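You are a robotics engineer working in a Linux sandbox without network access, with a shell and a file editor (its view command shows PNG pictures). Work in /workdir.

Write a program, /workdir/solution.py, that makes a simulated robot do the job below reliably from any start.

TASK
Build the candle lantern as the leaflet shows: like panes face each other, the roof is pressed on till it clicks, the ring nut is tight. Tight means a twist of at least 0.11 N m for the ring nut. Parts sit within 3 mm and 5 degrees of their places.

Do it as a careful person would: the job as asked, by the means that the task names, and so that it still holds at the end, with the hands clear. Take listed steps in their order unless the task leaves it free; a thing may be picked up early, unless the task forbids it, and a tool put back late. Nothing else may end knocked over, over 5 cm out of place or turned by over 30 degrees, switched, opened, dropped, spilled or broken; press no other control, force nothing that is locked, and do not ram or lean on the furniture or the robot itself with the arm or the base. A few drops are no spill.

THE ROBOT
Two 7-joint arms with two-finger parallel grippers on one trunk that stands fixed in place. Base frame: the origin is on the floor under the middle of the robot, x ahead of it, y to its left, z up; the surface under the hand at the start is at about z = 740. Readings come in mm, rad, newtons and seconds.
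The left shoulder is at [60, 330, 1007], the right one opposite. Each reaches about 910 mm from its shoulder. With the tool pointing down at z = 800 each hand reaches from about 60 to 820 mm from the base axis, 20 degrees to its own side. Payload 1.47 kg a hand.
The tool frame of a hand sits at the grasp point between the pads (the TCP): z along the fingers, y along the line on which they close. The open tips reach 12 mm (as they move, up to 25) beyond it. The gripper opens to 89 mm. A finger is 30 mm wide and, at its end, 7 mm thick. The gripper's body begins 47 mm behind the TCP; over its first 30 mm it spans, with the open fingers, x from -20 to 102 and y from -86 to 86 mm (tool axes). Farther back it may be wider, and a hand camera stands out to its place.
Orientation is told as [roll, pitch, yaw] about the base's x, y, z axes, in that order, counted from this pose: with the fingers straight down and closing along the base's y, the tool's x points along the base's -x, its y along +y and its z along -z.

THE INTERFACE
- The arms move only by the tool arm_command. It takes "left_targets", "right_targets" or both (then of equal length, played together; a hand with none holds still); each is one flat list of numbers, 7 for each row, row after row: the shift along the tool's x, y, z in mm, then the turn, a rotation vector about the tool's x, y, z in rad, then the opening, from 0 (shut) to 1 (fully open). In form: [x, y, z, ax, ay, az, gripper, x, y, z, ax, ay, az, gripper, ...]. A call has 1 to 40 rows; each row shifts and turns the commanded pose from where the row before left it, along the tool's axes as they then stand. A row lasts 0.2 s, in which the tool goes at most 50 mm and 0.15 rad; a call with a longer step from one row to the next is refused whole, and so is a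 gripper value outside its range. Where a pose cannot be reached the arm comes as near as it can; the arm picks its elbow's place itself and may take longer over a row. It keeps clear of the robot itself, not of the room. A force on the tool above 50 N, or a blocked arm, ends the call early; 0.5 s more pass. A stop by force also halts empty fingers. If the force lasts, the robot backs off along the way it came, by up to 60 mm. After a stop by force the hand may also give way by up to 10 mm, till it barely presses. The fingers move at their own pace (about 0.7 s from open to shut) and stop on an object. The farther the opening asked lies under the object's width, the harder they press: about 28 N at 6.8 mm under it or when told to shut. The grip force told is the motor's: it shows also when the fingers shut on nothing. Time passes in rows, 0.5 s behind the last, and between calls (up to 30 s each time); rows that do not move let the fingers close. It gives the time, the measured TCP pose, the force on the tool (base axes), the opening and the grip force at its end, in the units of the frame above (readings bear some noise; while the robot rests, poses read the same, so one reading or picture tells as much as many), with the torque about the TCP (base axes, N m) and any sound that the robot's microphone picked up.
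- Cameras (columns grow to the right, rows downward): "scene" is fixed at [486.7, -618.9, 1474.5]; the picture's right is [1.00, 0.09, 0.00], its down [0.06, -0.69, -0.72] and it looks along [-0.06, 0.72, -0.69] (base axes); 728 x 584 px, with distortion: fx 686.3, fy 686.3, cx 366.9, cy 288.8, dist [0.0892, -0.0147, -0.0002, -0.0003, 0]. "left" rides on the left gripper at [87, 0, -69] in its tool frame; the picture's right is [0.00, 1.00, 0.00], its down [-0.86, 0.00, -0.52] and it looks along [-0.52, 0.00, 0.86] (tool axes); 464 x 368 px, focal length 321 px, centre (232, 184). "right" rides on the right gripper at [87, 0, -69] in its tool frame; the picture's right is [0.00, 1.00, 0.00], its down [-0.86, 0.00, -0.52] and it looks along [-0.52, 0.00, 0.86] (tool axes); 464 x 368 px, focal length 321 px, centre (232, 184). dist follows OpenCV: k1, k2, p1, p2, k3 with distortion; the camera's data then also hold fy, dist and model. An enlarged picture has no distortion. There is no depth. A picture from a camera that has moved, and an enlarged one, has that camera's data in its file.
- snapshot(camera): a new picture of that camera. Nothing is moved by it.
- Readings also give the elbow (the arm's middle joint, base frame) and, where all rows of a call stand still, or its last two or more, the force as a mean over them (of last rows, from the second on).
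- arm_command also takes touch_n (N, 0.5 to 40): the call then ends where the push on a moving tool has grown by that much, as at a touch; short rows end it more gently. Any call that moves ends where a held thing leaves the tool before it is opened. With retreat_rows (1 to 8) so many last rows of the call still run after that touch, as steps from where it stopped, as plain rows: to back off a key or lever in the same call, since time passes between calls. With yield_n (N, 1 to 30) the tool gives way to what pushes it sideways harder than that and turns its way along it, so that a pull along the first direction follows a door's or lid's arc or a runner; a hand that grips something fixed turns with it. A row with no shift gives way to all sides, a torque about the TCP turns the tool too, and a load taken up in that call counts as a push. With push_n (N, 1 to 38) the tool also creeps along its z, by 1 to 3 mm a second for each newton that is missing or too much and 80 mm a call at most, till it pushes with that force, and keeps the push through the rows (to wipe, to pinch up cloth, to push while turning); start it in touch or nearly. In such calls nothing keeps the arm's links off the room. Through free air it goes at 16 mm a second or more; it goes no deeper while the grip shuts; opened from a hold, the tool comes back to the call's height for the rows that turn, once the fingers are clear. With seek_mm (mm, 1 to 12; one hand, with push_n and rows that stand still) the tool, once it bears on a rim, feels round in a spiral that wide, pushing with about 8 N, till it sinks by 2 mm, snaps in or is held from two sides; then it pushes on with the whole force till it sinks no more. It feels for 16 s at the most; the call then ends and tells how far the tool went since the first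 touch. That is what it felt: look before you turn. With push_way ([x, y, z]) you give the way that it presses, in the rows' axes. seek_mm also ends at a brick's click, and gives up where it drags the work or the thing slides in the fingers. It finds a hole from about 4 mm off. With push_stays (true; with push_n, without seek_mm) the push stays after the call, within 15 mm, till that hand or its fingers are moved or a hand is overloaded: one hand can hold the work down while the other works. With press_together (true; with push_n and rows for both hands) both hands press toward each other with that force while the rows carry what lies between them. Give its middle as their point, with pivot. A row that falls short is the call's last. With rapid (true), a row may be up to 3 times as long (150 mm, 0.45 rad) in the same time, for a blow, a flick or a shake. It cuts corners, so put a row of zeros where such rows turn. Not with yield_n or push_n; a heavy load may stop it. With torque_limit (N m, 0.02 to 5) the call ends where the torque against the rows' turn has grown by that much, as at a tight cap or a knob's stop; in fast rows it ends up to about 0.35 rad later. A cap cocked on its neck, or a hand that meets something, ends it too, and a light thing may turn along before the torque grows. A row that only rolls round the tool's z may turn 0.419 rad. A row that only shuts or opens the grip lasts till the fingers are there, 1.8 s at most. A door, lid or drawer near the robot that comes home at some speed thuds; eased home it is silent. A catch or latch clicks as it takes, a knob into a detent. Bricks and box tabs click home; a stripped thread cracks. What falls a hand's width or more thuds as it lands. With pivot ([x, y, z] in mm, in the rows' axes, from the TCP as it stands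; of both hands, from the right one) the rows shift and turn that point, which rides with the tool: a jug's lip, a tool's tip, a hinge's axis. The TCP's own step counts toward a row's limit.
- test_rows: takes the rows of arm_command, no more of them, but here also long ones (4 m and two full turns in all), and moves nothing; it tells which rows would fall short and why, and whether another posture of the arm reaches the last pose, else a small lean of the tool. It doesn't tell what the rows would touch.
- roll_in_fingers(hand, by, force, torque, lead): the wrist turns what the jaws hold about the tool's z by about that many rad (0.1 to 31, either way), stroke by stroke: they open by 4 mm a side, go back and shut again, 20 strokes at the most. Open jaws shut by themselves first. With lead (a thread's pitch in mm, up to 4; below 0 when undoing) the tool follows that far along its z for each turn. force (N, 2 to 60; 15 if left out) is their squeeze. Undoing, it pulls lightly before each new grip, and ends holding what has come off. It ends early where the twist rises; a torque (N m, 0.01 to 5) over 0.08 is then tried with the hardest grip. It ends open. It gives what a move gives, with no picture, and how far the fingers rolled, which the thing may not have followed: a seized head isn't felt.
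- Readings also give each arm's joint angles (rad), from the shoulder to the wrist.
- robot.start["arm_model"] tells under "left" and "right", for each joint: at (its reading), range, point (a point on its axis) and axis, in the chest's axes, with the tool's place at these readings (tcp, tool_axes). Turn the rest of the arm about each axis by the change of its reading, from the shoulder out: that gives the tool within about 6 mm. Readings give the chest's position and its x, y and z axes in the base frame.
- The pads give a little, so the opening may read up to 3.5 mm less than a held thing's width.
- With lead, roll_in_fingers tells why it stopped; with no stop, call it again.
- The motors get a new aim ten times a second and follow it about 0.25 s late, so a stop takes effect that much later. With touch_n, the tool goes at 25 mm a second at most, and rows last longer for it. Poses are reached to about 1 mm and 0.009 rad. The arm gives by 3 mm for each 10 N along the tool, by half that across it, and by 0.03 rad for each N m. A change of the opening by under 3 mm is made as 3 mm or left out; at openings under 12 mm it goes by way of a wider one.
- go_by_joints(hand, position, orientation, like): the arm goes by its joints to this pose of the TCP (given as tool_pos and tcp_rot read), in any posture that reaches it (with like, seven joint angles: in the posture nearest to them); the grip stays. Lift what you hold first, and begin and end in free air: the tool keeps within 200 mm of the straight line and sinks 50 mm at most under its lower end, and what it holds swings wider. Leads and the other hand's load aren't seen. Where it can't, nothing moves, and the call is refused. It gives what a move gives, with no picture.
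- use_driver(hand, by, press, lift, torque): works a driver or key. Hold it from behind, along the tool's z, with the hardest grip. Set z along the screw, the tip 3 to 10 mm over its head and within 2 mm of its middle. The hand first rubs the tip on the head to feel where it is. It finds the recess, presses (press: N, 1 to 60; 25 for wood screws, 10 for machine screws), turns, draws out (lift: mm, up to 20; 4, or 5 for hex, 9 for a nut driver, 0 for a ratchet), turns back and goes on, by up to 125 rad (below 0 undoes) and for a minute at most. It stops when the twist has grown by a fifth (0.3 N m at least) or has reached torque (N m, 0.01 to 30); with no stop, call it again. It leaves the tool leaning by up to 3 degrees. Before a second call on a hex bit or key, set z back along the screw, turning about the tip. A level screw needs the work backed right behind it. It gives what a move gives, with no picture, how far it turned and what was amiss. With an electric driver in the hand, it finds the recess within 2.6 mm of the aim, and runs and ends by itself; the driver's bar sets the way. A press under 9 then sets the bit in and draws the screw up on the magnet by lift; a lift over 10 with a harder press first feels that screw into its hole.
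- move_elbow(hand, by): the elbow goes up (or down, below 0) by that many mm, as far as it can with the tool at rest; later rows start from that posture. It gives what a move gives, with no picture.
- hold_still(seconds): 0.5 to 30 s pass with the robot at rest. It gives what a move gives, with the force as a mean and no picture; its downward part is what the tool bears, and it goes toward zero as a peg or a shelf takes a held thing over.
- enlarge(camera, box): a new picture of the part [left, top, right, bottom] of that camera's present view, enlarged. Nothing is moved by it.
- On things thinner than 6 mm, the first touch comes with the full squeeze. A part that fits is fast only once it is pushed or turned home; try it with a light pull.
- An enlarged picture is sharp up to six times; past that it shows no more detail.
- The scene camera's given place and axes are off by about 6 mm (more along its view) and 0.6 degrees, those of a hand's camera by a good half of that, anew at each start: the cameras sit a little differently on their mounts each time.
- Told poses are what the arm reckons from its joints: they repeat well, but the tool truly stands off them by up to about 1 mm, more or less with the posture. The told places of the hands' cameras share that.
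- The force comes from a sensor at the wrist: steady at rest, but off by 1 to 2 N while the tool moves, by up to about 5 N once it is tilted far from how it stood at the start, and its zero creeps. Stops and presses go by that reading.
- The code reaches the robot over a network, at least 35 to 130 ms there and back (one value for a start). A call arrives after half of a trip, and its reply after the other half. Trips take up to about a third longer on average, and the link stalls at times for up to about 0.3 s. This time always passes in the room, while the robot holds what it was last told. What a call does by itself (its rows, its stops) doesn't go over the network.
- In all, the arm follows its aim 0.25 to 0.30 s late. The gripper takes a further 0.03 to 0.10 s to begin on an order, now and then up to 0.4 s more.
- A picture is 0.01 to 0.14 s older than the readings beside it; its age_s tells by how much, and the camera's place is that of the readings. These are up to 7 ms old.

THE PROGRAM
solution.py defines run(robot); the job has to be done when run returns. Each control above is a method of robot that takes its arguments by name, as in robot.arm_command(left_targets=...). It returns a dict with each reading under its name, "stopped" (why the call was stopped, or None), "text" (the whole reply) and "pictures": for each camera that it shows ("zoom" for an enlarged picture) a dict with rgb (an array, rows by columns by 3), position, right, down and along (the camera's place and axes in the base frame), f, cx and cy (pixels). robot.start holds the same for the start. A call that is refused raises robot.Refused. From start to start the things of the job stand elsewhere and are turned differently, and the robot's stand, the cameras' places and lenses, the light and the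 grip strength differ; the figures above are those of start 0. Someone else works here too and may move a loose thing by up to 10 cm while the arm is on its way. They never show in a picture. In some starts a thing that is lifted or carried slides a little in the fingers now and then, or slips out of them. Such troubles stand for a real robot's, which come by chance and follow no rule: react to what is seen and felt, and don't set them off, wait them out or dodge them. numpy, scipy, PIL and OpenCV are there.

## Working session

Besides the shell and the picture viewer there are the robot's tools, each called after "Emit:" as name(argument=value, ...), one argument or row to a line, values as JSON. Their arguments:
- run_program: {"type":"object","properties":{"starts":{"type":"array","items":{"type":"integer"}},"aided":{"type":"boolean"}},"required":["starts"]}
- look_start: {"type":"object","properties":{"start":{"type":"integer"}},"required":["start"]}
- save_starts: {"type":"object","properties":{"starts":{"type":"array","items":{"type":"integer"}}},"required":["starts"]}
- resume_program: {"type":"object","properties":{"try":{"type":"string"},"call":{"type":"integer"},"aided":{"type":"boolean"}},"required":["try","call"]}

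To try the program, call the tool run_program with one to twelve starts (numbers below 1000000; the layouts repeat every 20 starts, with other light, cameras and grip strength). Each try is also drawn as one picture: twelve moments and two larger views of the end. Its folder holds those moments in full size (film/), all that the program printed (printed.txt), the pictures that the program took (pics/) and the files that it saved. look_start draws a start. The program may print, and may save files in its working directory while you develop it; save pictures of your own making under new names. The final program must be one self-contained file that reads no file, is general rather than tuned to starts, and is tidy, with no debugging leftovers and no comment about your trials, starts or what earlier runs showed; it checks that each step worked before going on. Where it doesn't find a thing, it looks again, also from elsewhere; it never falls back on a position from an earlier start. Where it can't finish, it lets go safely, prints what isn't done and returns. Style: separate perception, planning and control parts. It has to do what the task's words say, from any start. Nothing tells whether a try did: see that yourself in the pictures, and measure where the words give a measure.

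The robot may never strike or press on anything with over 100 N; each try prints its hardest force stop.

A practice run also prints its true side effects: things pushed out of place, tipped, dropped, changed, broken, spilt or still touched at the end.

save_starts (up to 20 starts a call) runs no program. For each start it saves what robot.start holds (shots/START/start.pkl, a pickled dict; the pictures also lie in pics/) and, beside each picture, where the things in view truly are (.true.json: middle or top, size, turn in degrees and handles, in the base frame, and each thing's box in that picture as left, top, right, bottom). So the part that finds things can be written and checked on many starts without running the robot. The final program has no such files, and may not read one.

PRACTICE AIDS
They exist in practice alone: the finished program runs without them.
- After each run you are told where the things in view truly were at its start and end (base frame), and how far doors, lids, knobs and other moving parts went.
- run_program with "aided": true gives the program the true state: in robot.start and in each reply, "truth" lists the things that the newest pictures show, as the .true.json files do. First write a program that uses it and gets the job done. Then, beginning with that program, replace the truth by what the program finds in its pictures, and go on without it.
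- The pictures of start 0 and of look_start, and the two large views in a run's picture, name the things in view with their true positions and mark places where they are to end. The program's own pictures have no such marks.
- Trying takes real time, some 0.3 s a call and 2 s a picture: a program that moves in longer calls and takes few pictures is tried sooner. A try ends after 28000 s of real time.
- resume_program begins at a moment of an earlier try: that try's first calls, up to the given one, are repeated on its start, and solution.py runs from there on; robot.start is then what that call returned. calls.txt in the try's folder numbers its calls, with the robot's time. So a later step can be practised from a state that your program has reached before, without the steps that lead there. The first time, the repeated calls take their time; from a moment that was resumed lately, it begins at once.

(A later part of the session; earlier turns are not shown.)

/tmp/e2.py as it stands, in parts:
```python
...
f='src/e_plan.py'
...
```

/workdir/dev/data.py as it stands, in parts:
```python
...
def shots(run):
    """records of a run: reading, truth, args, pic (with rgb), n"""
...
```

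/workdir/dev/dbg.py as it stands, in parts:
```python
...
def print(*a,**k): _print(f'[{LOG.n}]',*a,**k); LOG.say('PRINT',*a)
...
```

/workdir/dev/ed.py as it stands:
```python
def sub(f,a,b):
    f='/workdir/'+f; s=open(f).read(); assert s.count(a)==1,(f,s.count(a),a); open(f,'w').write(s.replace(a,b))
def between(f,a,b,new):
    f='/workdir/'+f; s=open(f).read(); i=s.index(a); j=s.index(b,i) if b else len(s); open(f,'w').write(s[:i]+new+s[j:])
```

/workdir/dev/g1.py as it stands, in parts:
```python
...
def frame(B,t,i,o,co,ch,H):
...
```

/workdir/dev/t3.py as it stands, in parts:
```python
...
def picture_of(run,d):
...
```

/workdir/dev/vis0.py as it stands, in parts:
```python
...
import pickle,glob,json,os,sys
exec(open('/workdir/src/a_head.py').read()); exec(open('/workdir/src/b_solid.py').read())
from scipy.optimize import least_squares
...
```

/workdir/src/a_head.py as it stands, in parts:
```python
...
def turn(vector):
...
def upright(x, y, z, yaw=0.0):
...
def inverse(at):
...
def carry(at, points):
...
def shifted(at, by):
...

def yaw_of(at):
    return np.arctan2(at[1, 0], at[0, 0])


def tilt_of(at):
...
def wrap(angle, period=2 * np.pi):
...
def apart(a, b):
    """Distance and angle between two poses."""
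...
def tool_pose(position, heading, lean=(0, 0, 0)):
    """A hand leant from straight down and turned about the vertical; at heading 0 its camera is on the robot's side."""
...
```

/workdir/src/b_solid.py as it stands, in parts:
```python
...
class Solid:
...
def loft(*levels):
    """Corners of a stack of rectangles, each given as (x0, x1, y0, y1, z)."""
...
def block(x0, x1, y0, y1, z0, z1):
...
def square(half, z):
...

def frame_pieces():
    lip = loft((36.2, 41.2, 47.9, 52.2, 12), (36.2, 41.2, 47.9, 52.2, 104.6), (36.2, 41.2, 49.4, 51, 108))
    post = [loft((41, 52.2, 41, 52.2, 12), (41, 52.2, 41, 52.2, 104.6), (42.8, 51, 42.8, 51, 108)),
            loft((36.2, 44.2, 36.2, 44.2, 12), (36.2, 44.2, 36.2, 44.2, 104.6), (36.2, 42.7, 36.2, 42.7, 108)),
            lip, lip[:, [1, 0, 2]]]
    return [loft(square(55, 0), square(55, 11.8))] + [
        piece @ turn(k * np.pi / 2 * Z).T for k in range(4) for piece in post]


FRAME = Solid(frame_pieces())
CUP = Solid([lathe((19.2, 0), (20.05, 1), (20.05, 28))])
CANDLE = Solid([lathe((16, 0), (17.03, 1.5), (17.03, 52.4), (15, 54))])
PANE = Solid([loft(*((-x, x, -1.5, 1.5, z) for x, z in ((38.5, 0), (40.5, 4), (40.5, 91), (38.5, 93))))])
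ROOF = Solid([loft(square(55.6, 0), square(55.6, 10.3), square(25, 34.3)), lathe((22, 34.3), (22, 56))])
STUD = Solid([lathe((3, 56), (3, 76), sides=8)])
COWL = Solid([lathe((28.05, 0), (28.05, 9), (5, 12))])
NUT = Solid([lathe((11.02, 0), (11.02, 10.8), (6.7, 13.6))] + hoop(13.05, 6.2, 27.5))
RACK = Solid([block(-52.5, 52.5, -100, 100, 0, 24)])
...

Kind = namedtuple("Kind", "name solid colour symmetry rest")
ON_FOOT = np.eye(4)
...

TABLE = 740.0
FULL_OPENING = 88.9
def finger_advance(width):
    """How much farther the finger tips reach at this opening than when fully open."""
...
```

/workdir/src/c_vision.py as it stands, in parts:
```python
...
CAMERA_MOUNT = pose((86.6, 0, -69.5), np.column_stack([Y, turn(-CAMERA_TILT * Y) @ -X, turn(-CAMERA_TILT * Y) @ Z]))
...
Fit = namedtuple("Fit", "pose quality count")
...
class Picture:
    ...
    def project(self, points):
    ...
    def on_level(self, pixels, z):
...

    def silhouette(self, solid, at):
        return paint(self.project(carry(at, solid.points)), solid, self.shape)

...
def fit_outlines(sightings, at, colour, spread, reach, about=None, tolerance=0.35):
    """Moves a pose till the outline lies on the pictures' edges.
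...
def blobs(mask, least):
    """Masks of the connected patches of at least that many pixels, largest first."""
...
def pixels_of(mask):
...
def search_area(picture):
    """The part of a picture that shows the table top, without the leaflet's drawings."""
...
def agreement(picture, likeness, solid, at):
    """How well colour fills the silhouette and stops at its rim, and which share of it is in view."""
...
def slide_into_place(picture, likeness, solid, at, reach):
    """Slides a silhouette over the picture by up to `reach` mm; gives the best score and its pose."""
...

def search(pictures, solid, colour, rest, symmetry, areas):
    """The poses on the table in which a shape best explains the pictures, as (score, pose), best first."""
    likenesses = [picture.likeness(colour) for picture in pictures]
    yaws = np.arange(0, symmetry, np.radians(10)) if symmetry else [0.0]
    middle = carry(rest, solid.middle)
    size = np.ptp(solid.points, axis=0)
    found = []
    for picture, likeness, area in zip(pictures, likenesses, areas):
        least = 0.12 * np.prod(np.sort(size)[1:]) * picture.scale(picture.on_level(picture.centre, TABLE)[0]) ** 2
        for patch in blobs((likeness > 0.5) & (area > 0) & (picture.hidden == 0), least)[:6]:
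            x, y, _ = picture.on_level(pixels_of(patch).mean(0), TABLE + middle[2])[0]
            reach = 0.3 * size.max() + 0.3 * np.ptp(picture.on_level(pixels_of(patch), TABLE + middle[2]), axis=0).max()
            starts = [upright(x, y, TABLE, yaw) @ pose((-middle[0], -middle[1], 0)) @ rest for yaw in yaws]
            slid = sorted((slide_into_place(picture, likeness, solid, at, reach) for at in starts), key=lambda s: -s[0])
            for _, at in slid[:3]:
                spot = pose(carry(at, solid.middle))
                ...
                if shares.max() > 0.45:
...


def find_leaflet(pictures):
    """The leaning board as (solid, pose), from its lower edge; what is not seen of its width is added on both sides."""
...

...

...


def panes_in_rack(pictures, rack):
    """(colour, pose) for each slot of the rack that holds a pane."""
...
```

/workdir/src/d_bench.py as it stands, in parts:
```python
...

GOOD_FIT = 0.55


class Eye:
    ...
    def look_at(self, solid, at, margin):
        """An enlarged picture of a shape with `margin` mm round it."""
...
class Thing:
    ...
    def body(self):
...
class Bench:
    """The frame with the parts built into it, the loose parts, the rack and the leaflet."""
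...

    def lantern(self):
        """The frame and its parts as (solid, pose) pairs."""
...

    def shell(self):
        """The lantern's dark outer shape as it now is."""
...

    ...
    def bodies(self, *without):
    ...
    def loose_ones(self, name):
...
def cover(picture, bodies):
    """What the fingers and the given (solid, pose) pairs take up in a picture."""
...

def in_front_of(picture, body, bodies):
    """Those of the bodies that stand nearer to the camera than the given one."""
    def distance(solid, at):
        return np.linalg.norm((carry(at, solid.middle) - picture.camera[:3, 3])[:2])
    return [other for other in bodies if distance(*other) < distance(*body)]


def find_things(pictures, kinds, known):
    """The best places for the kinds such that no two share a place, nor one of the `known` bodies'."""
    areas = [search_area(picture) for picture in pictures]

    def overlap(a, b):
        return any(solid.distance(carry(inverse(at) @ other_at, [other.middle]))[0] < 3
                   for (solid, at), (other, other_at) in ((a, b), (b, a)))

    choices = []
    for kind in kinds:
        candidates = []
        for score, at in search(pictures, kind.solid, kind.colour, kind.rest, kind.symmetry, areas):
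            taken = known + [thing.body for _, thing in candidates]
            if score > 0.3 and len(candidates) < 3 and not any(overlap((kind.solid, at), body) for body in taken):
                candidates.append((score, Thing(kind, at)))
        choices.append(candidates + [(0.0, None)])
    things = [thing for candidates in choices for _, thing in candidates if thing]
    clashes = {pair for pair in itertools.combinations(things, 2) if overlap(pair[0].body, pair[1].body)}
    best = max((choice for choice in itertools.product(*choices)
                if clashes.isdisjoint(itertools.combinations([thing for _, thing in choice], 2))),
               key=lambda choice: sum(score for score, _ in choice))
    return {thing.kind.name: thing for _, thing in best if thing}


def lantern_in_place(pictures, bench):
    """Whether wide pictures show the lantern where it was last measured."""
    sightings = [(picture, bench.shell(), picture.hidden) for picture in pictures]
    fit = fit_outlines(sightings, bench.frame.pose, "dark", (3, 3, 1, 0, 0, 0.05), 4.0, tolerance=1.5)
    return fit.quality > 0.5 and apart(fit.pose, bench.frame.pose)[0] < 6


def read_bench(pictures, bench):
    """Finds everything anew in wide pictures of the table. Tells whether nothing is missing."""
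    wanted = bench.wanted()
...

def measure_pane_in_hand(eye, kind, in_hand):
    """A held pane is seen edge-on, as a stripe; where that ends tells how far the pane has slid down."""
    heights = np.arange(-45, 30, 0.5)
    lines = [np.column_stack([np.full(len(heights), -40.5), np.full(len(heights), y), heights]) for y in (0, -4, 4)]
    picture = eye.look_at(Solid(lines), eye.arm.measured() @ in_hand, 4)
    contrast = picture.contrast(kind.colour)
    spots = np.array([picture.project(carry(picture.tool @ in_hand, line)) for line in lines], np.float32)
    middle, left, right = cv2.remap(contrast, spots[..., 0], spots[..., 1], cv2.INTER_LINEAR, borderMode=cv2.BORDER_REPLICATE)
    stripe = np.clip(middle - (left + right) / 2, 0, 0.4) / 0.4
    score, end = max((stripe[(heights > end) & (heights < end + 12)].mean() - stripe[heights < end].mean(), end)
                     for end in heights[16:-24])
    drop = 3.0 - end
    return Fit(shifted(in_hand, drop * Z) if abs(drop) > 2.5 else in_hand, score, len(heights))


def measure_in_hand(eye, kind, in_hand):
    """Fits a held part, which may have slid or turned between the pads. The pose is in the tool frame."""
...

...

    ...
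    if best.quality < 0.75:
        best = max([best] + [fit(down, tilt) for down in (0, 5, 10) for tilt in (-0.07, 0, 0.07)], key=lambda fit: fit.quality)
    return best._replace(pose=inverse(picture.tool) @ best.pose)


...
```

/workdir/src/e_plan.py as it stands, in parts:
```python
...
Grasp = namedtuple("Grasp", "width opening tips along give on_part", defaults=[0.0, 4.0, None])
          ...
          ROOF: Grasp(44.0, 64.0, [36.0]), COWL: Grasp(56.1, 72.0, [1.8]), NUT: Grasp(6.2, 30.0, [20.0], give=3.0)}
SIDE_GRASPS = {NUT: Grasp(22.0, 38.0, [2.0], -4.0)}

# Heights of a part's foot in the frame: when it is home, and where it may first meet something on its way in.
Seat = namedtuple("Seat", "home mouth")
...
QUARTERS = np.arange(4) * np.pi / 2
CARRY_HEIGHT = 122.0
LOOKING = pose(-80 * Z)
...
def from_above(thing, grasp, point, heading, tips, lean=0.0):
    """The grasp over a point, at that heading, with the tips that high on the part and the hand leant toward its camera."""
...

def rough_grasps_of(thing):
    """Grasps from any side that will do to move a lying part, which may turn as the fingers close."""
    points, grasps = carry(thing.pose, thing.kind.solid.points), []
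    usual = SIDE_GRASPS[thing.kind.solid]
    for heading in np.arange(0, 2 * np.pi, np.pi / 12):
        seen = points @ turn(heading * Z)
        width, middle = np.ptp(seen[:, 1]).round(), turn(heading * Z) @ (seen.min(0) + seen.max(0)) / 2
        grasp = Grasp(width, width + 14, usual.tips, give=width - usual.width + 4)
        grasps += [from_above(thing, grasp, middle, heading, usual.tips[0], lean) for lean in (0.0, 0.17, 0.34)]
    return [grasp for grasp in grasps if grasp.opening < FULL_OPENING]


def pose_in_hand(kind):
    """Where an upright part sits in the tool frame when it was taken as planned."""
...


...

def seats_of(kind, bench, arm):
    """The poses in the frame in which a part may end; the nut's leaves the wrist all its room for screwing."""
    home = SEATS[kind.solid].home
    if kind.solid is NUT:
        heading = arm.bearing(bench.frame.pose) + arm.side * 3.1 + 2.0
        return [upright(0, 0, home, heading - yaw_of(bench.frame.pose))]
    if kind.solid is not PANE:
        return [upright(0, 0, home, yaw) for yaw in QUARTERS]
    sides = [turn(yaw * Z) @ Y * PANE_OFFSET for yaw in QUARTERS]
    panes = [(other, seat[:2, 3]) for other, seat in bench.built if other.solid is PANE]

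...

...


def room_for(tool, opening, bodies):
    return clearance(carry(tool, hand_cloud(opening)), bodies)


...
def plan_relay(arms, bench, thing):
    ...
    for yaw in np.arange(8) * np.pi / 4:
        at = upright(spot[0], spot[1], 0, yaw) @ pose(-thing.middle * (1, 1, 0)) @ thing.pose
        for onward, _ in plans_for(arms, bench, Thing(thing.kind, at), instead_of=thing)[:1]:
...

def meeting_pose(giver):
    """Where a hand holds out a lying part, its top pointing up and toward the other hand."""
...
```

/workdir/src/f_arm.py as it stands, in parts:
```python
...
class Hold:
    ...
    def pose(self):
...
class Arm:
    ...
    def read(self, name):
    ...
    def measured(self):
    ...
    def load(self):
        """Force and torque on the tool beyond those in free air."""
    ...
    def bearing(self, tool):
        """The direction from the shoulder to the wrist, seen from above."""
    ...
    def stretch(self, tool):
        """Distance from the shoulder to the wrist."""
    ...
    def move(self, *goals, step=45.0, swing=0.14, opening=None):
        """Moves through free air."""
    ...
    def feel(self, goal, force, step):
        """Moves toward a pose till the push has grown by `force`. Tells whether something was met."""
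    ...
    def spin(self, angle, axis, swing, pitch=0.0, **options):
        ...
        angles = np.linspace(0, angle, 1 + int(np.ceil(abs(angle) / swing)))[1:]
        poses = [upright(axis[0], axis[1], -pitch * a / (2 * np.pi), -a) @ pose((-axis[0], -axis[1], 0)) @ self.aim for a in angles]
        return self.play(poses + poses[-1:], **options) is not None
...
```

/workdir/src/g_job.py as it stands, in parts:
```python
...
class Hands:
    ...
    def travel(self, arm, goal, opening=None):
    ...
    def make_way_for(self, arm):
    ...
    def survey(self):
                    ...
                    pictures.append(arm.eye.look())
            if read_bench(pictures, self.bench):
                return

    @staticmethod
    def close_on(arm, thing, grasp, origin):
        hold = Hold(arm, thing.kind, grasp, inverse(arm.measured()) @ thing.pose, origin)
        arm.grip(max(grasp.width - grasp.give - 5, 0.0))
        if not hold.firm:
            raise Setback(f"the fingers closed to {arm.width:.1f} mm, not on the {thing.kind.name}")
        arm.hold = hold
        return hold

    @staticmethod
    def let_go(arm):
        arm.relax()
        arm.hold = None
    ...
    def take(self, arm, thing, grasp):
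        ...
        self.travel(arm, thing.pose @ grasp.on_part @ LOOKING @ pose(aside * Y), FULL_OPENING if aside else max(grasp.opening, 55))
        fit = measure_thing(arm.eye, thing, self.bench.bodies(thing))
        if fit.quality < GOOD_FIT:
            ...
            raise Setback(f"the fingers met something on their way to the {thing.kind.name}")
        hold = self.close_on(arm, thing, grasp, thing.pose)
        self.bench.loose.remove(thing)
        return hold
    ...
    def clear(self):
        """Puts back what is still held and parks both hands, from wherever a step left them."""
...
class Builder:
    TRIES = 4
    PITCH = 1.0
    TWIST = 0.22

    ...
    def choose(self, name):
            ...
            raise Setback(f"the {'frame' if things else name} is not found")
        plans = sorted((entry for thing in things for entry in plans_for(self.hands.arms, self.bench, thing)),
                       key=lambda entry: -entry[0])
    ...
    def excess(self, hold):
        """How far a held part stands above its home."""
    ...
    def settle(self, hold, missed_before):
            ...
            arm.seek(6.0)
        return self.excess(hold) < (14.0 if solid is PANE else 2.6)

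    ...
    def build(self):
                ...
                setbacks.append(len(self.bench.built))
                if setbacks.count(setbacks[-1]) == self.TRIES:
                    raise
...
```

View /workdir/view/a.png

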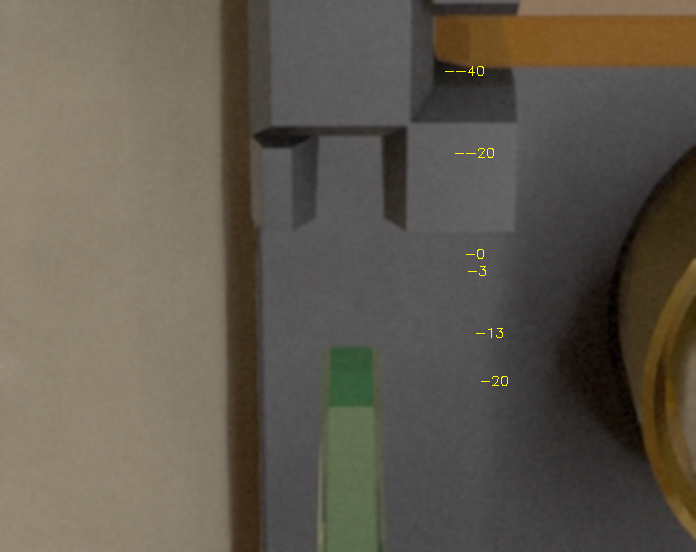

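```bash
cd /workdir && cp -r src old/src_d && cat > /tmp/e.py <<'E'
exec(open('/workdir/dev/ed.py').read())
# ---- shapes
between('src/b_solid.py','def frame_pieces','CUP = Solid','''def post_pieces():
    lip = loft((36.2, 41.2, 47.9, 52.2, 12), (36.2, 41.2, 47.9, 52.2, 104.6), (36.2, 41.2, 49.4, 51, 108))
    return [loft((41, 52.2, 41, 52.2, 12), (41, 52.2, 41, 52.2, 104.6), (42.8, 51, 42.8, 51, 108)),
            loft((36.2, 44.2, 36.2, 44.2, 12), (36.2, 44.2, 36.2, 44.2, 104.6), (36.2, 42.7, 36.2, 42.7, 108)),
            lip, lip[:, [1, 0, 2]]]


QUARTERS = np.arange(4) * np.pi / 2
BASE = Solid([loft(square(55, 0), square(55, 11.8))])
POST = Solid(post_pieces())
FRAME = Solid(BASE.pieces + [piece @ turn(yaw * Z).T for yaw in QUARTERS for piece in POST.pieces])
''')
between('src/b_solid.py','Kind = namedtuple','TABLE = 740','''# `symmetry` is the turn after which the upright part looks the same, 0 for a round one; `rests` are its poses on the table.
Kind = namedtuple("Kind", "name solid colour symmetry rests")
ON_FOOT = np.eye(4)
NUT_ON_SIDE = pose((0, 21.2, 13.6), turn(np.radians(105) * X))
CANDLE_ON_SIDE = pose((0, 27, 17), turn(np.pi / 2 * X))
PANE_FLAT = pose((0, 46.5, 1.5), turn(np.pi / 2 * X))
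KINDS = {kind.name: kind for kind in (
    Kind("frame", FRAME, "dark", np.pi / 2, [ON_FOOT]),
    Kind("roof", ROOF, "dark", np.pi / 2, [ON_FOOT]),
    Kind("cup", CUP, "brass", 0, [ON_FOOT]),
    Kind("candle", CANDLE, "pale", 0, [ON_FOOT, CANDLE_ON_SIDE]),
    Kind("cowl", COWL, "copper", 0, [ON_FOOT]),
    Kind("nut", NUT, "brass", np.pi, [NUT_ON_SIDE, ON_FOOT]),
    Kind("rack", RACK, "rack", np.pi, [ON_FOOT]),
    Kind("orange pane", PANE, "orange", np.pi, [PANE_FLAT]),
    Kind("green pane", PANE, "green", np.pi, [PANE_FLAT]))}

ORDER = ["cup", "candle", "orange pane", "orange pane", "green pane", "green pane", "roof", "cowl", "nut"]

# Heights of a part's foot in the frame: when it is home, and where it may first meet something on its way in.
Seat = namedtuple("Seat", "home mouth")
SEATS = {CUP: Seat(6.5, 11.8), CANDLE: Seat(9.0, 34.5), PANE: Seat(11.8, 108.0),
         ROOF: Seat(100.0, 108.0), COWL: Seat(156.0, 176.0), NUT: Seat(168.0, 176.0)}
PANE_OFFSET = 46.05

''')
between('src/e_plan.py',"# Heights of a part's foot","CARRY_HEIGHT =",'')
between('src/e_plan.py','def seats_of','def room_for','''def seats_of(kind, bench, arm):
    """The poses in the frame to which an arm may bring a part; the nut's leaves the wrist all its room for screwing."""
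    if kind.solid is not NUT:
        return bench.open_seats(kind)
    heading = arm.bearing(bench.frame.pose) + arm.side * 3.1 + 2.0
    return [upright(0, 0, SEATS[NUT].home, heading - yaw_of(bench.frame.pose))]


''')
# ---- search
between('src/c_vision.py','def search(pictures','def find_leaflet','''def support(views, solid, at):
    """How well a pose explains all (picture, likeness) pairs; less where few of them show it."""
    scores, shares = np.transpose([agreement(*view, solid, at) for view in views])
    return np.average(scores, weights=shares ** 3) * min(1.0, 0.6 + shares.sum() / 2) if shares.max() > 0.45 else 0.0


def poses_on_patch(picture, likeness, patch, kind, rest):
    """The few poses in which a thing, resting on the table in that way, best covers a patch of its colour."""
    solid, symmetry = kind.solid, kind.symmetry if rest is ON_FOOT else 2 * np.pi
    middle = carry(rest, solid.middle)
    spots = picture.on_level(pixels_of(patch), TABLE + middle[2])
    x, y, _ = picture.on_level(pixels_of(patch).mean(0), TABLE + middle[2])[0]
    reach = 0.3 * np.ptp(solid.points, axis=0).max() + 0.3 * np.ptp(spots, axis=0).max()

    def slid(starts, reach):
        found = [slide_into_place(picture, likeness, solid, at, reach) for at in starts]
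        return [at for _, at in sorted(found, key=lambda entry: -entry[0])]

    yaws = np.arange(0, symmetry, np.radians(10)) if symmetry else [0.0]
    rough = slid([upright(x, y, TABLE, yaw) @ pose(-middle * (1, 1, 0)) @ rest for yaw in yaws], reach)
    return [slid([turned(at, carry(at, solid.middle), yaw) for yaw in ((-0.06, 0, 0.06) if symmetry else (0,))], 8)[0]
            for at in rough[:3]]


def search(pictures, kind, areas):
    """The poses on the table, within the robot's reach, that best explain the pictures, as (score, pose), best first."""
    views = [(picture, picture.likeness(kind.colour)) for picture in pictures]
    least = 0.12 * np.prod(np.sort(np.ptp(kind.solid.points, axis=0))[1:])
    poses = []
    for (picture, likeness), area in zip(views, areas):
        scale = picture.scale(picture.on_level(picture.centre, TABLE)[0])
        for patch in blobs((likeness > 0.5) & (area > 0) & (picture.hidden == 0), least * scale ** 2)[:6]:
            poses += [at for rest in kind.rests for at in poses_on_patch(picture, likeness, patch, kind, rest)]
    return sorted(((support(views, kind.solid, at), at) for at in poses if np.linalg.norm(at[:2, 3]) < 850),
                  key=lambda entry: -entry[0])


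''')
sub('src/a_head.py','''def yaw_of(at):''','''def turned(at, point, yaw):
    """A pose turned about the vertical through a point."""
    return upright(point[0], point[1], 0, yaw) @ pose((-point[0], -point[1], 0)) @ at


def yaw_of(at):''')
sub('src/f_arm.py','''[upright(axis[0], axis[1], -pitch * a / (2 * np.pi), -a) @ pose((-axis[0], -axis[1], 0)) @ self.aim for a in angles]''','''[shifted(turned(self.aim, axis, -a), -pitch * a / (2 * np.pi) * Z) for a in angles]''')
sub('src/e_plan.py','''upright(spot[0], spot[1], 0, yaw) @ pose(-thing.middle * (1, 1, 0)) @ thing.pose''','''shifted(turned(thing.pose, thing.middle, yaw), (spot - thing.middle) * (1, 1, 0))''')
sub('src/c_vision.py','''    def silhouette(self, solid, at):''','''    def sample(self, image, points):
        """An image's values where the points appear."""
        spots = self.project(points).astype(np.float32)
        return cv2.remap(image, spots[None, :, 0], spots[None, :, 1], cv2.INTER_LINEAR, borderMode=cv2.BORDER_REPLICATE)[0]

    def silhouette(self, solid, at):''')
# ---- bench
between('src/d_bench.py','    def lantern(self)','    def shell(self)','''    def open_seats(self, kind):
        """The poses in the frame in which a part may end. Like panes face each other, unlike ones are neighbours."""
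        seats = [upright(0, 0, SEATS[kind.solid].home, yaw) for yaw in QUARTERS]
        if kind.solid is not PANE:
            return seats
        panes = [(other is kind, seat[:2, 3]) for other, seat in self.built if other.solid is PANE]

        def free(groove):
            gaps = [(alike, np.linalg.norm(groove[:2, 3] - place)) for alike, place in panes]
            return all(gap > 80 if alike else 40 < gap < 80 for alike, gap in gaps)

        return [groove for seat in seats for flip in (0, np.pi) if free(groove := seat @ upright(0, PANE_OFFSET, 0, flip))]

    def lantern(self):
        """The frame and its parts as (solid, pose) pairs."""
        if self.frame is None:
            return []
        parts = [(BASE, np.eye(4))] + [(POST, upright(0, 0, 0, yaw)) for yaw in QUARTERS]
        parts += [(kind.solid, seat) for kind, seat in self.built]
        parts += [(STUD, seat) for solid, seat in parts if solid is ROOF]
        return [(solid, self.frame.pose @ seat) for solid, seat in parts]

    def in_lantern(self, thing):
        return np.abs(carry(inverse(self.frame.pose), thing.middle)[:2]).max() < 55

''')
between('src/d_bench.py','def in_front_of','def measure_pane_in_hand','''def in_front_of(picture, body, bodies):
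    """Those of the bodies that rise over the given one's foot and stand no farther from the camera."""
    def distance(solid, at):
        return np.linalg.norm((carry(at, solid.middle) - picture.camera[:3, 3])[:2])

    def heights(solid, at):
        return carry(at, solid.points)[:, 2]

    return [other for other in bodies
            if distance(*other) < distance(*body) + 5 and heights(*other).max() > heights(*body).min() + 6]


def find_things(pictures, kinds, known, fallen):
    """The best places for the kinds such that no two share a place, nor one of the `known` bodies'.

    The (score, thing) pairs in `fallen` compete with the places on the table.
    """
    areas = [search_area(picture) for picture in pictures]

    def overlap(a, b):
        return any(solid.distance(carry(inverse(at) @ other_at, [other.middle]))[0] < 3
                   for (solid, at), (other, other_at) in ((a, b), (b, a)))

    choices = []
    for kind in kinds:
        candidates = [(score, thing) for score, thing in fallen if thing.kind is kind and score > FAIR_SCORE]
        for score, at in search(pictures, kind, areas):
            taken = known + [thing.body for _, thing in candidates]
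            if score > FAIR_SCORE and len(candidates) < 3 and not any(overlap((kind.solid, at), body) for body in taken):
                candidates.append((score, Thing(kind, at)))
        choices.append(candidates + [(0.0, None)])
    things = [thing for candidates in choices for _, thing in candidates if thing]
    clashes = {pair for pair in itertools.combinations(things, 2) if overlap(pair[0].body, pair[1].body)}
    best = max((choice for choice in itertools.product(*choices)
                if clashes.isdisjoint(itertools.combinations([thing for _, thing in choice], 2))),
               key=lambda choice: sum(score for score, _ in choice))
    return {thing.kind.name: thing for _, thing in best if thing}


def fallen_in(pictures, bench, kind):
    """(score, thing) for the place near its seat where a part most likely is, if it has slipped over the lantern."""
    views = [(picture, picture.likeness(kind.colour)) for picture in pictures]
    seats = [bench.frame.pose @ seat @ upright(0, 0, 3, yaw) for seat in bench.open_seats(kind)
             for yaw in ((-0.5, 0, 0.5) if kind.solid is NUT else (0,))]
    slid = [slide_into_place(*view, kind.solid, seat, 15)[1] for view in views for seat in seats if kind.solid is not PANE]
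    return max(((support(views, kind.solid, at), Thing(kind, at)) for at in seats + slid), key=lambda entry: entry[0])


def lantern_in_place(pictures, bench, kind):
    """Whether wide pictures show the lantern where it was last measured, with or without that part on it."""
    part = kind.solid, bench.frame.pose @ bench.open_seats(kind)[0]
    sightings = [(picture, bench.shell(), cover(picture, [part])) for picture in pictures]
    fit = fit_outlines(sightings, bench.frame.pose, "dark", (3, 3, 1, 0, 0, 0.05), 4.0, tolerance=1.5)
    return fit.quality > 0.5 and apart(fit.pose, bench.frame.pose)[0] < 6


def read_bench(pictures, bench):
    """Finds everything anew in wide pictures of the table. Tells whether nothing is missing."""
    wanted = bench.wanted()
    due, outside = KINDS[wanted[0]], KINDS["frame"]._replace(solid=bench.shell())
    kinds = [KINDS[name] for name in ["rack"] + wanted if KINDS[name].solid is not PANE]
    standing = bench.frame is not None and lantern_in_place(pictures, bench, due)
    known, fallen = ([(outside.solid, bench.frame.pose)], [fallen_in(pictures, bench, due)]) if standing else ([], [])
    found = find_things(pictures, kinds if standing else kinds + [outside], known, fallen)
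    frame, bench.rack = found.pop("frame", None), found.pop("rack", None)
    if frame:
        change = 0.0 if bench.frame is None else yaw_of(bench.frame.pose) - yaw_of(frame.pose)
        bench.frame = Thing(KINDS["frame"], frame.pose @ upright(0, 0, 0, change - wrap(change, np.pi / 2)))
    panes = panes_in_rack(pictures, bench.rack.pose) if bench.rack else []
    bench.loose = list(found.values()) + [Thing(KINDS[f"{colour} pane"], at) for colour, at in panes]
    if due.solid is PANE and len(bench.loose_ones(due.name)) < wanted.count(due.name):
        bench.loose += find_things(pictures, [due], known + bench.bodies(), fallen).values()
    bench.leaflet = bench.leaflet or find_leaflet(pictures)
    things = [thing for thing in bench.loose + [bench.frame, bench.rack] if thing]
    bench.table = np.vstack([bench.table] + [carry(thing.pose, thing.kind.solid.points)[:, :2] for thing in things])
    return bool((standing or frame) and bench.rack) and sorted(thing.kind.name for thing in bench.loose) == sorted(wanted)


def measure_thing(picture, thing, bench):
    """Fits a part in a close picture of the place where it is expected."""
    solid, colour = thing.kind.solid, thing.kind.colour
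    score, slid = slide_into_place(picture, picture.likeness(colour), solid, thing.pose, 9)
    if score < 0.25:
        return Fit(thing.pose, 0.0, 0)
    others = in_front_of(picture, thing.body, [body for body in bench.bodies(thing) if body[0] is not RACK or solid is not PANE])
    spread = (5, 5, 3 if bench.in_lantern(thing) else 0.7, 0, 0, 0.15 if thing.kind.symmetry or thing.lying else 0)

    def fit(at):
        in_slot = [(Solid([block(-44, 44, -4, 4, -2, 20)]), at)] if solid is PANE and not thing.lying else []
        sighting = picture, solid, cover(picture, others + in_slot)
        return fit_outlines([sighting], at, colour, spread, 3.0, about=pose(carry(at, solid.middle)))

    return max(fit(slid), fit(thing.pose), key=lambda fit: fit.quality)


def right_way_round(picture, thing):
    """The pose of a lying part whose ends look alike but for the marks at its top."""
    marks, beside = np.transpose(TOP_MARKS[thing.kind.solid], (1, 0, 2))

    def marked(at):
        return np.abs(picture.sample(picture.rgb, carry(at, marks)) - picture.sample(picture.rgb, carry(at, beside))).sum()

    return max(thing.pose, turned(thing.pose, thing.middle, np.pi), key=marked)


''')
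sub('src/d_bench.py','GOOD_FIT = 0.55\n','''FAIR_SCORE = 0.3
GOOD_FIT = 0.55
# Points on the candle's wick and on the pane's fuller corners, each paired with a point beside the part.
TOP_MARKS = {CANDLE: [((0, 0, z), (x, 0, z)) for z in range(58, 63) for x in (-3, 3)],
             PANE: [((40.05 * side, 0, 91), (43 * side, 0, 91)) for side in (-1, 1)]}
''')
between('src/d_bench.py','def measure_pane_in_hand','def measure_in_hand','''def measure_pane_in_hand(eye, kind, in_hand):
    """A held pane is seen edge-on, as a stripe. A longer one has slid down, a shorter one sits farther from the camera."""
    heights = np.arange(-45, 30, 0.5)
    lines = [np.column_stack([np.full(len(heights), -40.5), np.full(len(heights), y), heights]) for y in (0, -4, 4)]
    picture = eye.look_at(Solid(lines), eye.arm.measured() @ in_hand, 4)
    contrast = picture.contrast(kind.colour)
    middle, left, right = (picture.sample(contrast, carry(picture.tool @ in_hand, line)) for line in lines)
    stripe = np.clip(middle - (left + right) / 2, 0, 0.4) / 0.4
    score, end = max((stripe[(heights > end) & (heights < end + 12)].mean() - stripe[heights < end].mean(), end)
                     for end in heights[16:-24])
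    longer = 3.0 - end
    return Fit(shifted(in_hand, longer * (Z if longer > 2.5 else 0.3 * X if longer < -3.5 else 0)), score, len(heights))


''')
sub('src/d_bench.py','for down in (0, 5, 10) for tilt in (-0.07, 0, 0.07)], key=lambda fit: fit.quality)','for down in range(0, 21, 5) for tilt in (-0.07, 0, 0.07)],\n                   key=lambda fit: fit.quality)')
# ---- plans
sub('src/e_plan.py','SIDE_GRASPS = {NUT: Grasp(22.0, 38.0, [2.0], -4.0)}','SIDE_GRASPS = {NUT: Grasp(22.0, 38.0, [2.0], -4.0), CANDLE: Grasp(34.0, 52.0, [8.0], 8.0),\n               PANE: Grasp(81.0, FULL_OPENING, [0.0], 30.0)}')
between('src/e_plan.py','def rough_grasps_of','def pose_in_hand','''def rough_grasps_of(thing):
    """Grasps from any side, down on the table, that will do to move a lying part, which may turn as the fingers close."""
    points, grasps = carry(thing.pose, thing.kind.solid.points), []
    narrowest = SIDE_GRASPS[thing.kind.solid].width
    for heading in np.arctan2(thing.pose[1, 2], thing.pose[0, 2]) + np.arange(0, 2 * np.pi, np.pi / 12):
        seen = points @ turn(heading * Z)
        width, middle = np.ptp(seen[:, 1]).round(), turn(heading * Z) @ (seen.min(0) + seen.max(0)) / 2
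        grasp = Grasp(width, min(width + 14, FULL_OPENING), [0.0], give=width - narrowest + 4)
        grasps += [from_above(thing, grasp, middle, heading, 0.0, lean) for lean in (0.0, 0.17, 0.34)]
    return [grasp for grasp in grasps if grasp.width < FULL_OPENING - 6]


''')
sub('src/e_plan.py','''def meeting_pose(giver):''','''def view_from_above(arm, thing):
    """A tool pose that has the camera straight over a part."""
    tool = tool_pose((0, 0, 0), arm.bearing(thing.pose) + arm.side * 0.6, (0, 0.3, 0))
    return shifted(tool, thing.middle + 260 * Z - carry(tool, CAMERA_MOUNT[:3, 3]))


def meeting_pose(giver):''')
# ---- job
sub('src/g_job.py','''            if read_bench(pictures, self.bench):
                return
''','''            if read_bench(pictures, self.bench):
                break
        for thing in self.bench.loose:
            if thing.lying and thing.kind.solid in TOP_MARKS:
                self.examine(thing)

    def examine(self, thing):
        """Looks at a part that has fallen over, to tell its top from its foot."""
        arm = min(self.arms, key=lambda arm: arm.stretch(thing.pose))
        self.make_way_for(arm)
        self.travel(arm, view_from_above(arm, thing), FULL_OPENING)
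        picture = arm.eye.look_at(*thing.body, 16)
        thing.pose = measure_thing(picture, thing, self.bench).pose
        thing.pose = right_way_round(picture, thing)
''')
sub('src/g_job.py','fit = measure_thing(arm.eye, thing, self.bench.bodies(thing))','fit = measure_thing(arm.eye.look_at(*thing.body, 14), thing, self.bench)')
sub('src/g_job.py','''        hold = self.close_on(arm, thing, grasp, thing.pose)
''','''        if grasp.tips == [0.0]:
            arm.feel(shifted(tool, -12 * Z), 3.0, 1.0)
            arm.move(shifted(arm.measured(), (finger_advance(grasp.width) - finger_advance(grasp.opening) - 0.5) * Z))
        hold = self.close_on(arm, thing, grasp, thing.pose)
''')
sub('src/g_job.py','''        plans = sorted((entry for thing in things''','''        things = [thing for thing in things if self.bench.in_lantern(thing)] or things
        plans = sorted((entry for thing in things''')
sub('src/g_job.py','''        return self.excess(hold) < (14.0 if solid is PANE else 2.6)''','''        return -8.0 < self.excess(hold) < (14.0 if solid is PANE else 2.6)''')
sub('src/g_job.py','''    TRIES = 4
''','''    TRIES = 4
    SETBACKS = 6
''')
sub('src/g_job.py','== self.TRIES:','== self.SETBACKS:')
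E
python3 /tmp/e.py && ./mk.sh && time python3 dev/p1.py | cut -c1-170
```

```text
1848 solution.py
cup room in frame 6.3
candle room in frame 6.4
orange pane room in frame 12.9
roof room in frame 30.4
0 l2>1:10/43 l1>1:25/47 l0>1:8/30 l3>1:36/60 l0>3:8/60 l0>3:16/52 l2>1:37/60 r1>2:28/60 r1>5:60/60
1 l0>1:14/60 r1>2:25/60 l0>1:8/60 r1>3:8/60 r1>2:8/60 r1>2:36/60 r2>2:44/60 r1>2:41/60 r1>5:27/60
2 l4>2:14/51 l1>2:60/59 l3>2:8/60 l3>2:8/60 l0>3:8/60 l0>0:36/60 r1>1:60/60 l1>2:14/60 r5>5:27/60
3 l3>2:14/54 r1>1:54/37 l0>2:8/60 l0>2:8/60 l0>0:8/18 r1>1:6/60 r2>1:37/60 r1>2:55/60 r0>5:60/60
4 r1>1:33/23 l1>2:59/43 l0>2:8/41 l3>2:36/60 l0>0:8/60 l0>3:10/41 r1>1:60/60 r1>1:60/60 l2>1:0/60 [left w45.0 lean -0.33 room 28 to [315.  41.]]
5 l1>1:41/40 l3>1:30/40 l3>0:8/38 l3>1:8/60 l0>2:8/60 l0>2:29/60 r1>1:38/60 r1>1:28/60 r1>5:60/60
6 l1>1:13/36 l2>1:14/38 l0>2:8/60 l0>2:8/60 l1>1:8/41 l0>1:36/60 r2>1:50/60 r1>1:60/60 l6>1:60/60
7 l1>2:26/32 l1>2:52/41 l3>2:8/38 l3>2:8/60 l3>0:8/60 l0>3:4/41^ l1>2:55/60 l1>2:17/60 r4>5:60/60
8 l0>0:24/43 l1>0:23/55 l3>2:8/60 l3>2:8/60 l0>0:8/48 l3>1:36/60 r1>1:37/60 l1>2:50/60 r0>5:33/60
9 l5>2:11/23 l0>2:18/41 l3>2:8/44 l3>2:8/42 l3>1:8/60 l0>0:3/41^ l1>0:58/60 l1>2:50/60 r2>5:60/60
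10 r1>1:37/48 r3>1:25/53 l0>1:8/52 l0>1:8/60 r1>2:8/60 r1>2:36/60 r2>1:60/60 r5>2:6/60 r3>5:60/60
11 l1>1:14/22 l2>1:13/24 l0>1:8/60 l0>1:8/14 l0>2:8/60 l1>2:15/58^ r2>1:60/60 r1>2:28/60 l4>1:60/60
12 l3>2:26/22 l1>2:55/39 l3>2:8/41 l3>2:8/45 l3>0:8/60 l0>0:3/41^ RELAY l1>2:44/60 r1>5:60/60
13 l1>1:60/25 l1>1:60/27 l0>2:8/60 l0>2:8/59 l0>1:8/41 l0>1:36/60 r2>0:60/60 r1>2:22/60 r5>5:60/60
14 l1>1:20/54 l2>1:23/60 l3>1:8/45 l3>1:8/59 l0>2:8/60 l0>2:36/60 r1>1:60/60 l1>1:7/60 l4>1:0/60 [right w39.0 lean -0.00 room 14 to [ 372. -117.]]
15 l1>2:37/40 l0>2:7/43 l3>2:8/51 l3>2:8/60 l0>0:8/57 l0>0:9/41^ l2>2:38/60 l1>2:60/60 l2>1:60/60
16 r1>0:51/20 l1>1:9/22 l0>3:8/60 l0>2:8/50 l1>1:8/40 l0>1:36/60 r1>2:48/60 r1>2:32/60 l2>1:60/60
17 l0>1:17/31 l1>1:31/34 l3>1:8/60 l3>1:8/17 l0>3:8/60 l0>3:15/41^ r1>2:60/60 r1>2:60/60 l2>1:0/60 [left w45.0 lean -0.33 room 19 to [350.  19.]]
18 l1>1:31/60 l0>1:27/60 l0>1:8/60 l3>1:36/60 l0>3:8/60 l0>2:36/60 r0>1:60/60 l2>1:15/60 r1>5:0/60 [left w43.0 lean -0.00 room 15 to [299.  57.]]
19 l1>1:26/60 r1>0:60/60 l0>1:8/60 r1>0:8/60 r1>2:8/36 r1>2:36/60 r2>0:60/60 r2>2:27/60 l1>1:0/60 [right w34.0 lean -0.33 room 28 to [279.   9.]]
real	0m9.234s
user	0m9.259s
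sys	0m0.111s
```

```bash
cd /workdir && cat > /tmp/e.py <<'E'
exec(open('/workdir/dev/ed.py').read())
between('src/d_bench.py','def in_front_of','def find_things','''def in_front_of(picture, body, bodies):
    """Those of the bodies that rise well over the given one's foot and stand no farther from the camera."""
    def distance(solid, at):
        return np.linalg.norm((carry(at, solid.middle) - picture.camera[:3, 3])[:2])

    def height(solid, at, share):
        heights = carry(at, solid.points)[:, 2]
        return heights.min() + share * np.ptp(heights)

    return [other for other in bodies if distance(*other) < distance(*body) + 5 and height(*other, 1) > height(*body, 0.25)]


''')
sub('src/d_bench.py','[body for body in bench.bodies(thing) if body[0] is not RACK or solid is not PANE]','bench.bodies(thing)')
E
python3 /tmp/e.py; cat > dev/s1.py <<'E'
# offline: replays the surveys of runs
exec(open('/workdir/dev/t3.py').read().split("if __name__")[0])
import re,time
def bench_from(st):
    B=Bench()
    if st['frame'] is not None: B.frame=Thing(KINDS['frame'],st['frame'])
    if st['leaflet']: B.leaflet=(Solid(st['leaflet'][0]),st['leaflet'][1])
    B.built=[(KINDS[n],p) for n,p in st['built']]; return B
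def surveys(run):
    S={d['n']:d for d in shots(run)}; cur=[]; states=sorted(glob.glob(run+'/state*.pk'))
    for l in open(run+'/log.txt'):
        m=re.match(r'(\d+) \S* snapshot',l)
        if m and S[int(m[1])]['reading'][S[int(m[1])]['args']['camera']+'_tool_pos'][2]>1070: cur.append(S[int(m[1])])
        if '# SURVEY' in l and cur:
            prev=[f for f in states if int(f[-7:-3])<cur[0]['n']]
            yield cur,(bench_from(pickle.load(open(prev[-1],'rb'))) if prev else Bench()); cur=[]
_search=search; SC={}
def search(pictures,kind,areas):
    r=_search(pictures,kind,areas); SC[kind.name]=r; return r
_fi=fallen_in
def fallen_in(*a):
    r=_fi(*a); SC['fallen']=r; return r
if __name__=='__main__':
  for run in sorted(r for a in sys.argv[1:] for r in glob.glob(f'runs/{a}*')):
    for ds,B in surveys(run):
        SC.clear(); t0=time.time(); P=[picture_of(run,d) for d in ds]; ok=read_bench(P[:4],B)
        if not ok and len(P)>4: ok=read_bench(P,B) and 'second'
        T=[t for d in ds for t in d['truth'] or []]; errs=[]
        for th in B.loose:
            c=[np.linalg.norm((t['centre']-th.middle)[:2]) for t in T if th.kind.name.split()[0] in t['name']]
            if c and min(c)>7: errs.append((th.kind.name,round(min(c))))
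        def rests(n):
            r=SC.get(n,[]); return '/'.join(f"{max([s for s,a in r if (tilt_of(a)>.8)==l],default=0):.2f}" for l in(False,True))
        print(run[5:],ds[0]['n'],ok,errs,'candle',rests('candle'),'nut',rests('nut'),'fallen',f"{SC['fallen'][1].kind.name} {SC['fallen'][0]:.2f}" if 'fallen' in SC else '-',f'{time.time()-t0:.1f}s')
E
python3 dev/s1.py 023 029
```

```text
023_start0 15 True [] candle 0.60/0.36 nut 0.61/0.65 fallen - 2.4s
023_start12 15 second [] candle 0.76/0.44 nut 0.42/0.53 fallen cup 0.00 6.9s
023_start12 58 second [] candle 0.77/0.43 nut 0.43/0.54 fallen cup 0.00 6.5s
023_start12 102 second [] candle 0.78/0.44 nut 0.41/0.55 fallen cup 0.00 7.5s
023_start12 167 second [] candle 0.78/0.43 nut 0.42/0.52 fallen candle 0.00 6.3s
023_start12 313 True [] candle 0.00/0.00 nut 0.41/0.50 fallen roof 0.09 1.7s
023_start13 15 True [] candle 0.80/0.52 nut 0.58/0.61 fallen - 2.2s
023_start13 44 True [] candle 0.77/0.52 nut 0.59/0.59 fallen cup 0.00 1.9s
023_start13 156 True [] candle 0.00/0.00 nut 0.58/0.62 fallen green pane 0.00 1.5s
023_start16 15 True [] candle 0.74/0.39 nut 0.60/0.60 fallen - 2.2s
023_start16 43 True [('nut', 12)] candle 0.72/0.41 nut 0.59/0.59 fallen cup 0.00 1.9s
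023_start16 105 True [('nut', 12)] candle 0.72/0.42 nut 0.62/0.60 fallen - 2.2s
023_start17 15 True [('nut', 12)] candle 0.69/0.63 nut 0.56/0.51 fallen - 2.2s
023_start17 231 True [('nut', 12)] candle 0.00/0.00 nut 0.56/0.52 fallen nut 0.05 1.1s
023_start17 259 True [('nut', 13)] candle 0.00/0.00 nut 0.54/0.51 fallen nut 0.06 1.2s
023_start17 287 True [('nut', 12)] candle 0.00/0.00 nut 0.54/0.50 fallen nut 0.05 1.1s
023_start19 15 True [] candle 0.59/0.35 nut 0.48/0.58 fallen - 2.1s
023_start19 216 True [] candle 0.00/0.00 nut 0.49/0.59 fallen nut 0.05 1.2s
023_start19 244 True [] candle 0.00/0.00 nut 0.50/0.58 fallen nut 0.05 1.2s
023_start19 272 True [] candle 0.00/0.00 nut 0.49/0.60 fallen nut 0.05 1.2s
023_start4 16 True [] candle 0.71/0.27 nut 0.56/0.58 fallen - 2.3s
023_start4 44 True [] candle 0.71/0.26 nut 0.57/0.59 fallen cup 0.00 2.1s
023_start4 74 True [('nut', 13)] candle 0.71/0.28 nut 0.58/0.56 fallen cup 0.00 2.2s
023_start4 276 True [] candle 0.00/0.00 nut 0.57/0.58 fallen nut 0.05 1.2s
023_start4 304 True [] candle 0.00/0.00 nut 0.56/0.58 fallen nut 0.05 1.2s
023_start4 334 True [] candle 0.00/0.00 nut 0.57/0.61 fallen nut 0.05 1.2s
023_start6 15 True [] candle 0.81/0.47 nut 0.56/0.67 fallen - 2.5s
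029_start22 15 True [] candle 0.57/0.52 nut 0.52/0.63 fallen - 2.4s
029_start23 15 True [] candle 0.63/0.45 nut 0.53/0.55 fallen - 1.8s
029_start23 45 True [('nut', 16)] candle 0.63/0.39 nut 0.55/0.49 fallen cup 0.00 1.7s
029_start24 15 True [] candle 0.70/0.28 nut 0.60/0.60 fallen - 2.4s
029_start24 216 True [] candle 0.00/0.00 nut 0.57/0.61 fallen nut 0.05 1.3s
029_start24 247 True [('nut', 14)] candle 0.00/0.00 nut 0.61/0.56 fallen nut 0.06 1.0s
029_start24 278 True [] candle 0.00/0.00 nut 0.58/0.64 fallen nut 0.06 1.0s
029_start25 15 True [] candle 0.76/0.68 nut 0.48/0.58 fallen - 2.0s
029_start27 15 True [] candle 0.87/0.51 nut 0.47/0.67 fallen - 2.2s
029_start27 189 True [] candle 0.00/0.00 nut 0.48/0.67 fallen cowl 0.00 1.1s
029_start28 15 True [('nut', 13)] candle 0.74/0.43 nut 0.48/0.45 fallen - 2.1s
029_start28 106 True [('nut', 11)] candle 0.00/0.00 nut 0.45/0.44 fallen orange pane 0.00 1.6s
029_start28 192 True [('nut', 11)] candle 0.00/0.00 nut 0.50/0.45 fallen roof 0.12 2.3s
029_start29 15 True [] candle 0.79/0.52 nut 0.49/0.62 fallen - 2.4s
029_start29 168 True [] candle 0.00/0.00 nut 0.46/0.62 fallen roof 0.16 1.9s
029_start29 197 True [] candle 0.00/0.00 nut 0.47/0.59 fallen roof 0.14 1.8s
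029_start29 222 True [] candle 0.00/0.00 nut 0.47/0.61 fallen roof 0.07 1.9s
029_start30 15 True [] candle 0.72/0.40 nut 0.54/0.66 fallen - 1.9s
029_start34 15 True [] candle 0.69/0.49 nut 0.57/0.73 fallen - 2.0s
029_start34 146 True [] candle 0.00/0.00 nut 0.57/0.73 fallen green pane 0.00 1.5s
029_start34 244 True [] candle 0.00/0.00 nut 0.53/0.57 fallen nut 0.06 1.1s
029_start34 273 True [] candle 0.00/0.00 nut 0.54/0.68 fallen nut 0.05 1.1s
029_start37 15 True [] candle 0.70/0.63 nut 0.52/0.53 fallen - 2.1s
029_start37 214 True [] candle 0.00/0.00 nut 0.58/0.62 fallen nut 0.06 1.3s
029_start38 15 True [] candle 0.87/0.57 nut 0.43/0.61 fallen - 2.3s
029_start38 48 True [] candle 0.88/0.59 nut 0.44/0.63 fallen cup 0.83 2.1s
029_start38 80 True [] candle 0.85/0.54 nut 0.43/0.61 fallen cup 0.81 2.1s
029_start38 112 True [] candle 0.87/0.54 nut 0.45/0.63 fallen cup 0.81 1.8s
029_start39 15 True [] candle 0.60/0.40 nut 0.51/0.62 fallen - 2.0s
029_start39 129 True [] candle 0.00/0.00 nut 0.53/0.65 fallen green pane 0.00 1.5s
029_start39 175 True [] candle 0.00/0.00 nut 0.52/0.63 fallen green pane 0.00 1.4s
029_start39 274 True [] candle 0.00/0.00 nut 0.59/0.70 fallen nut 0.06 1.1s
```

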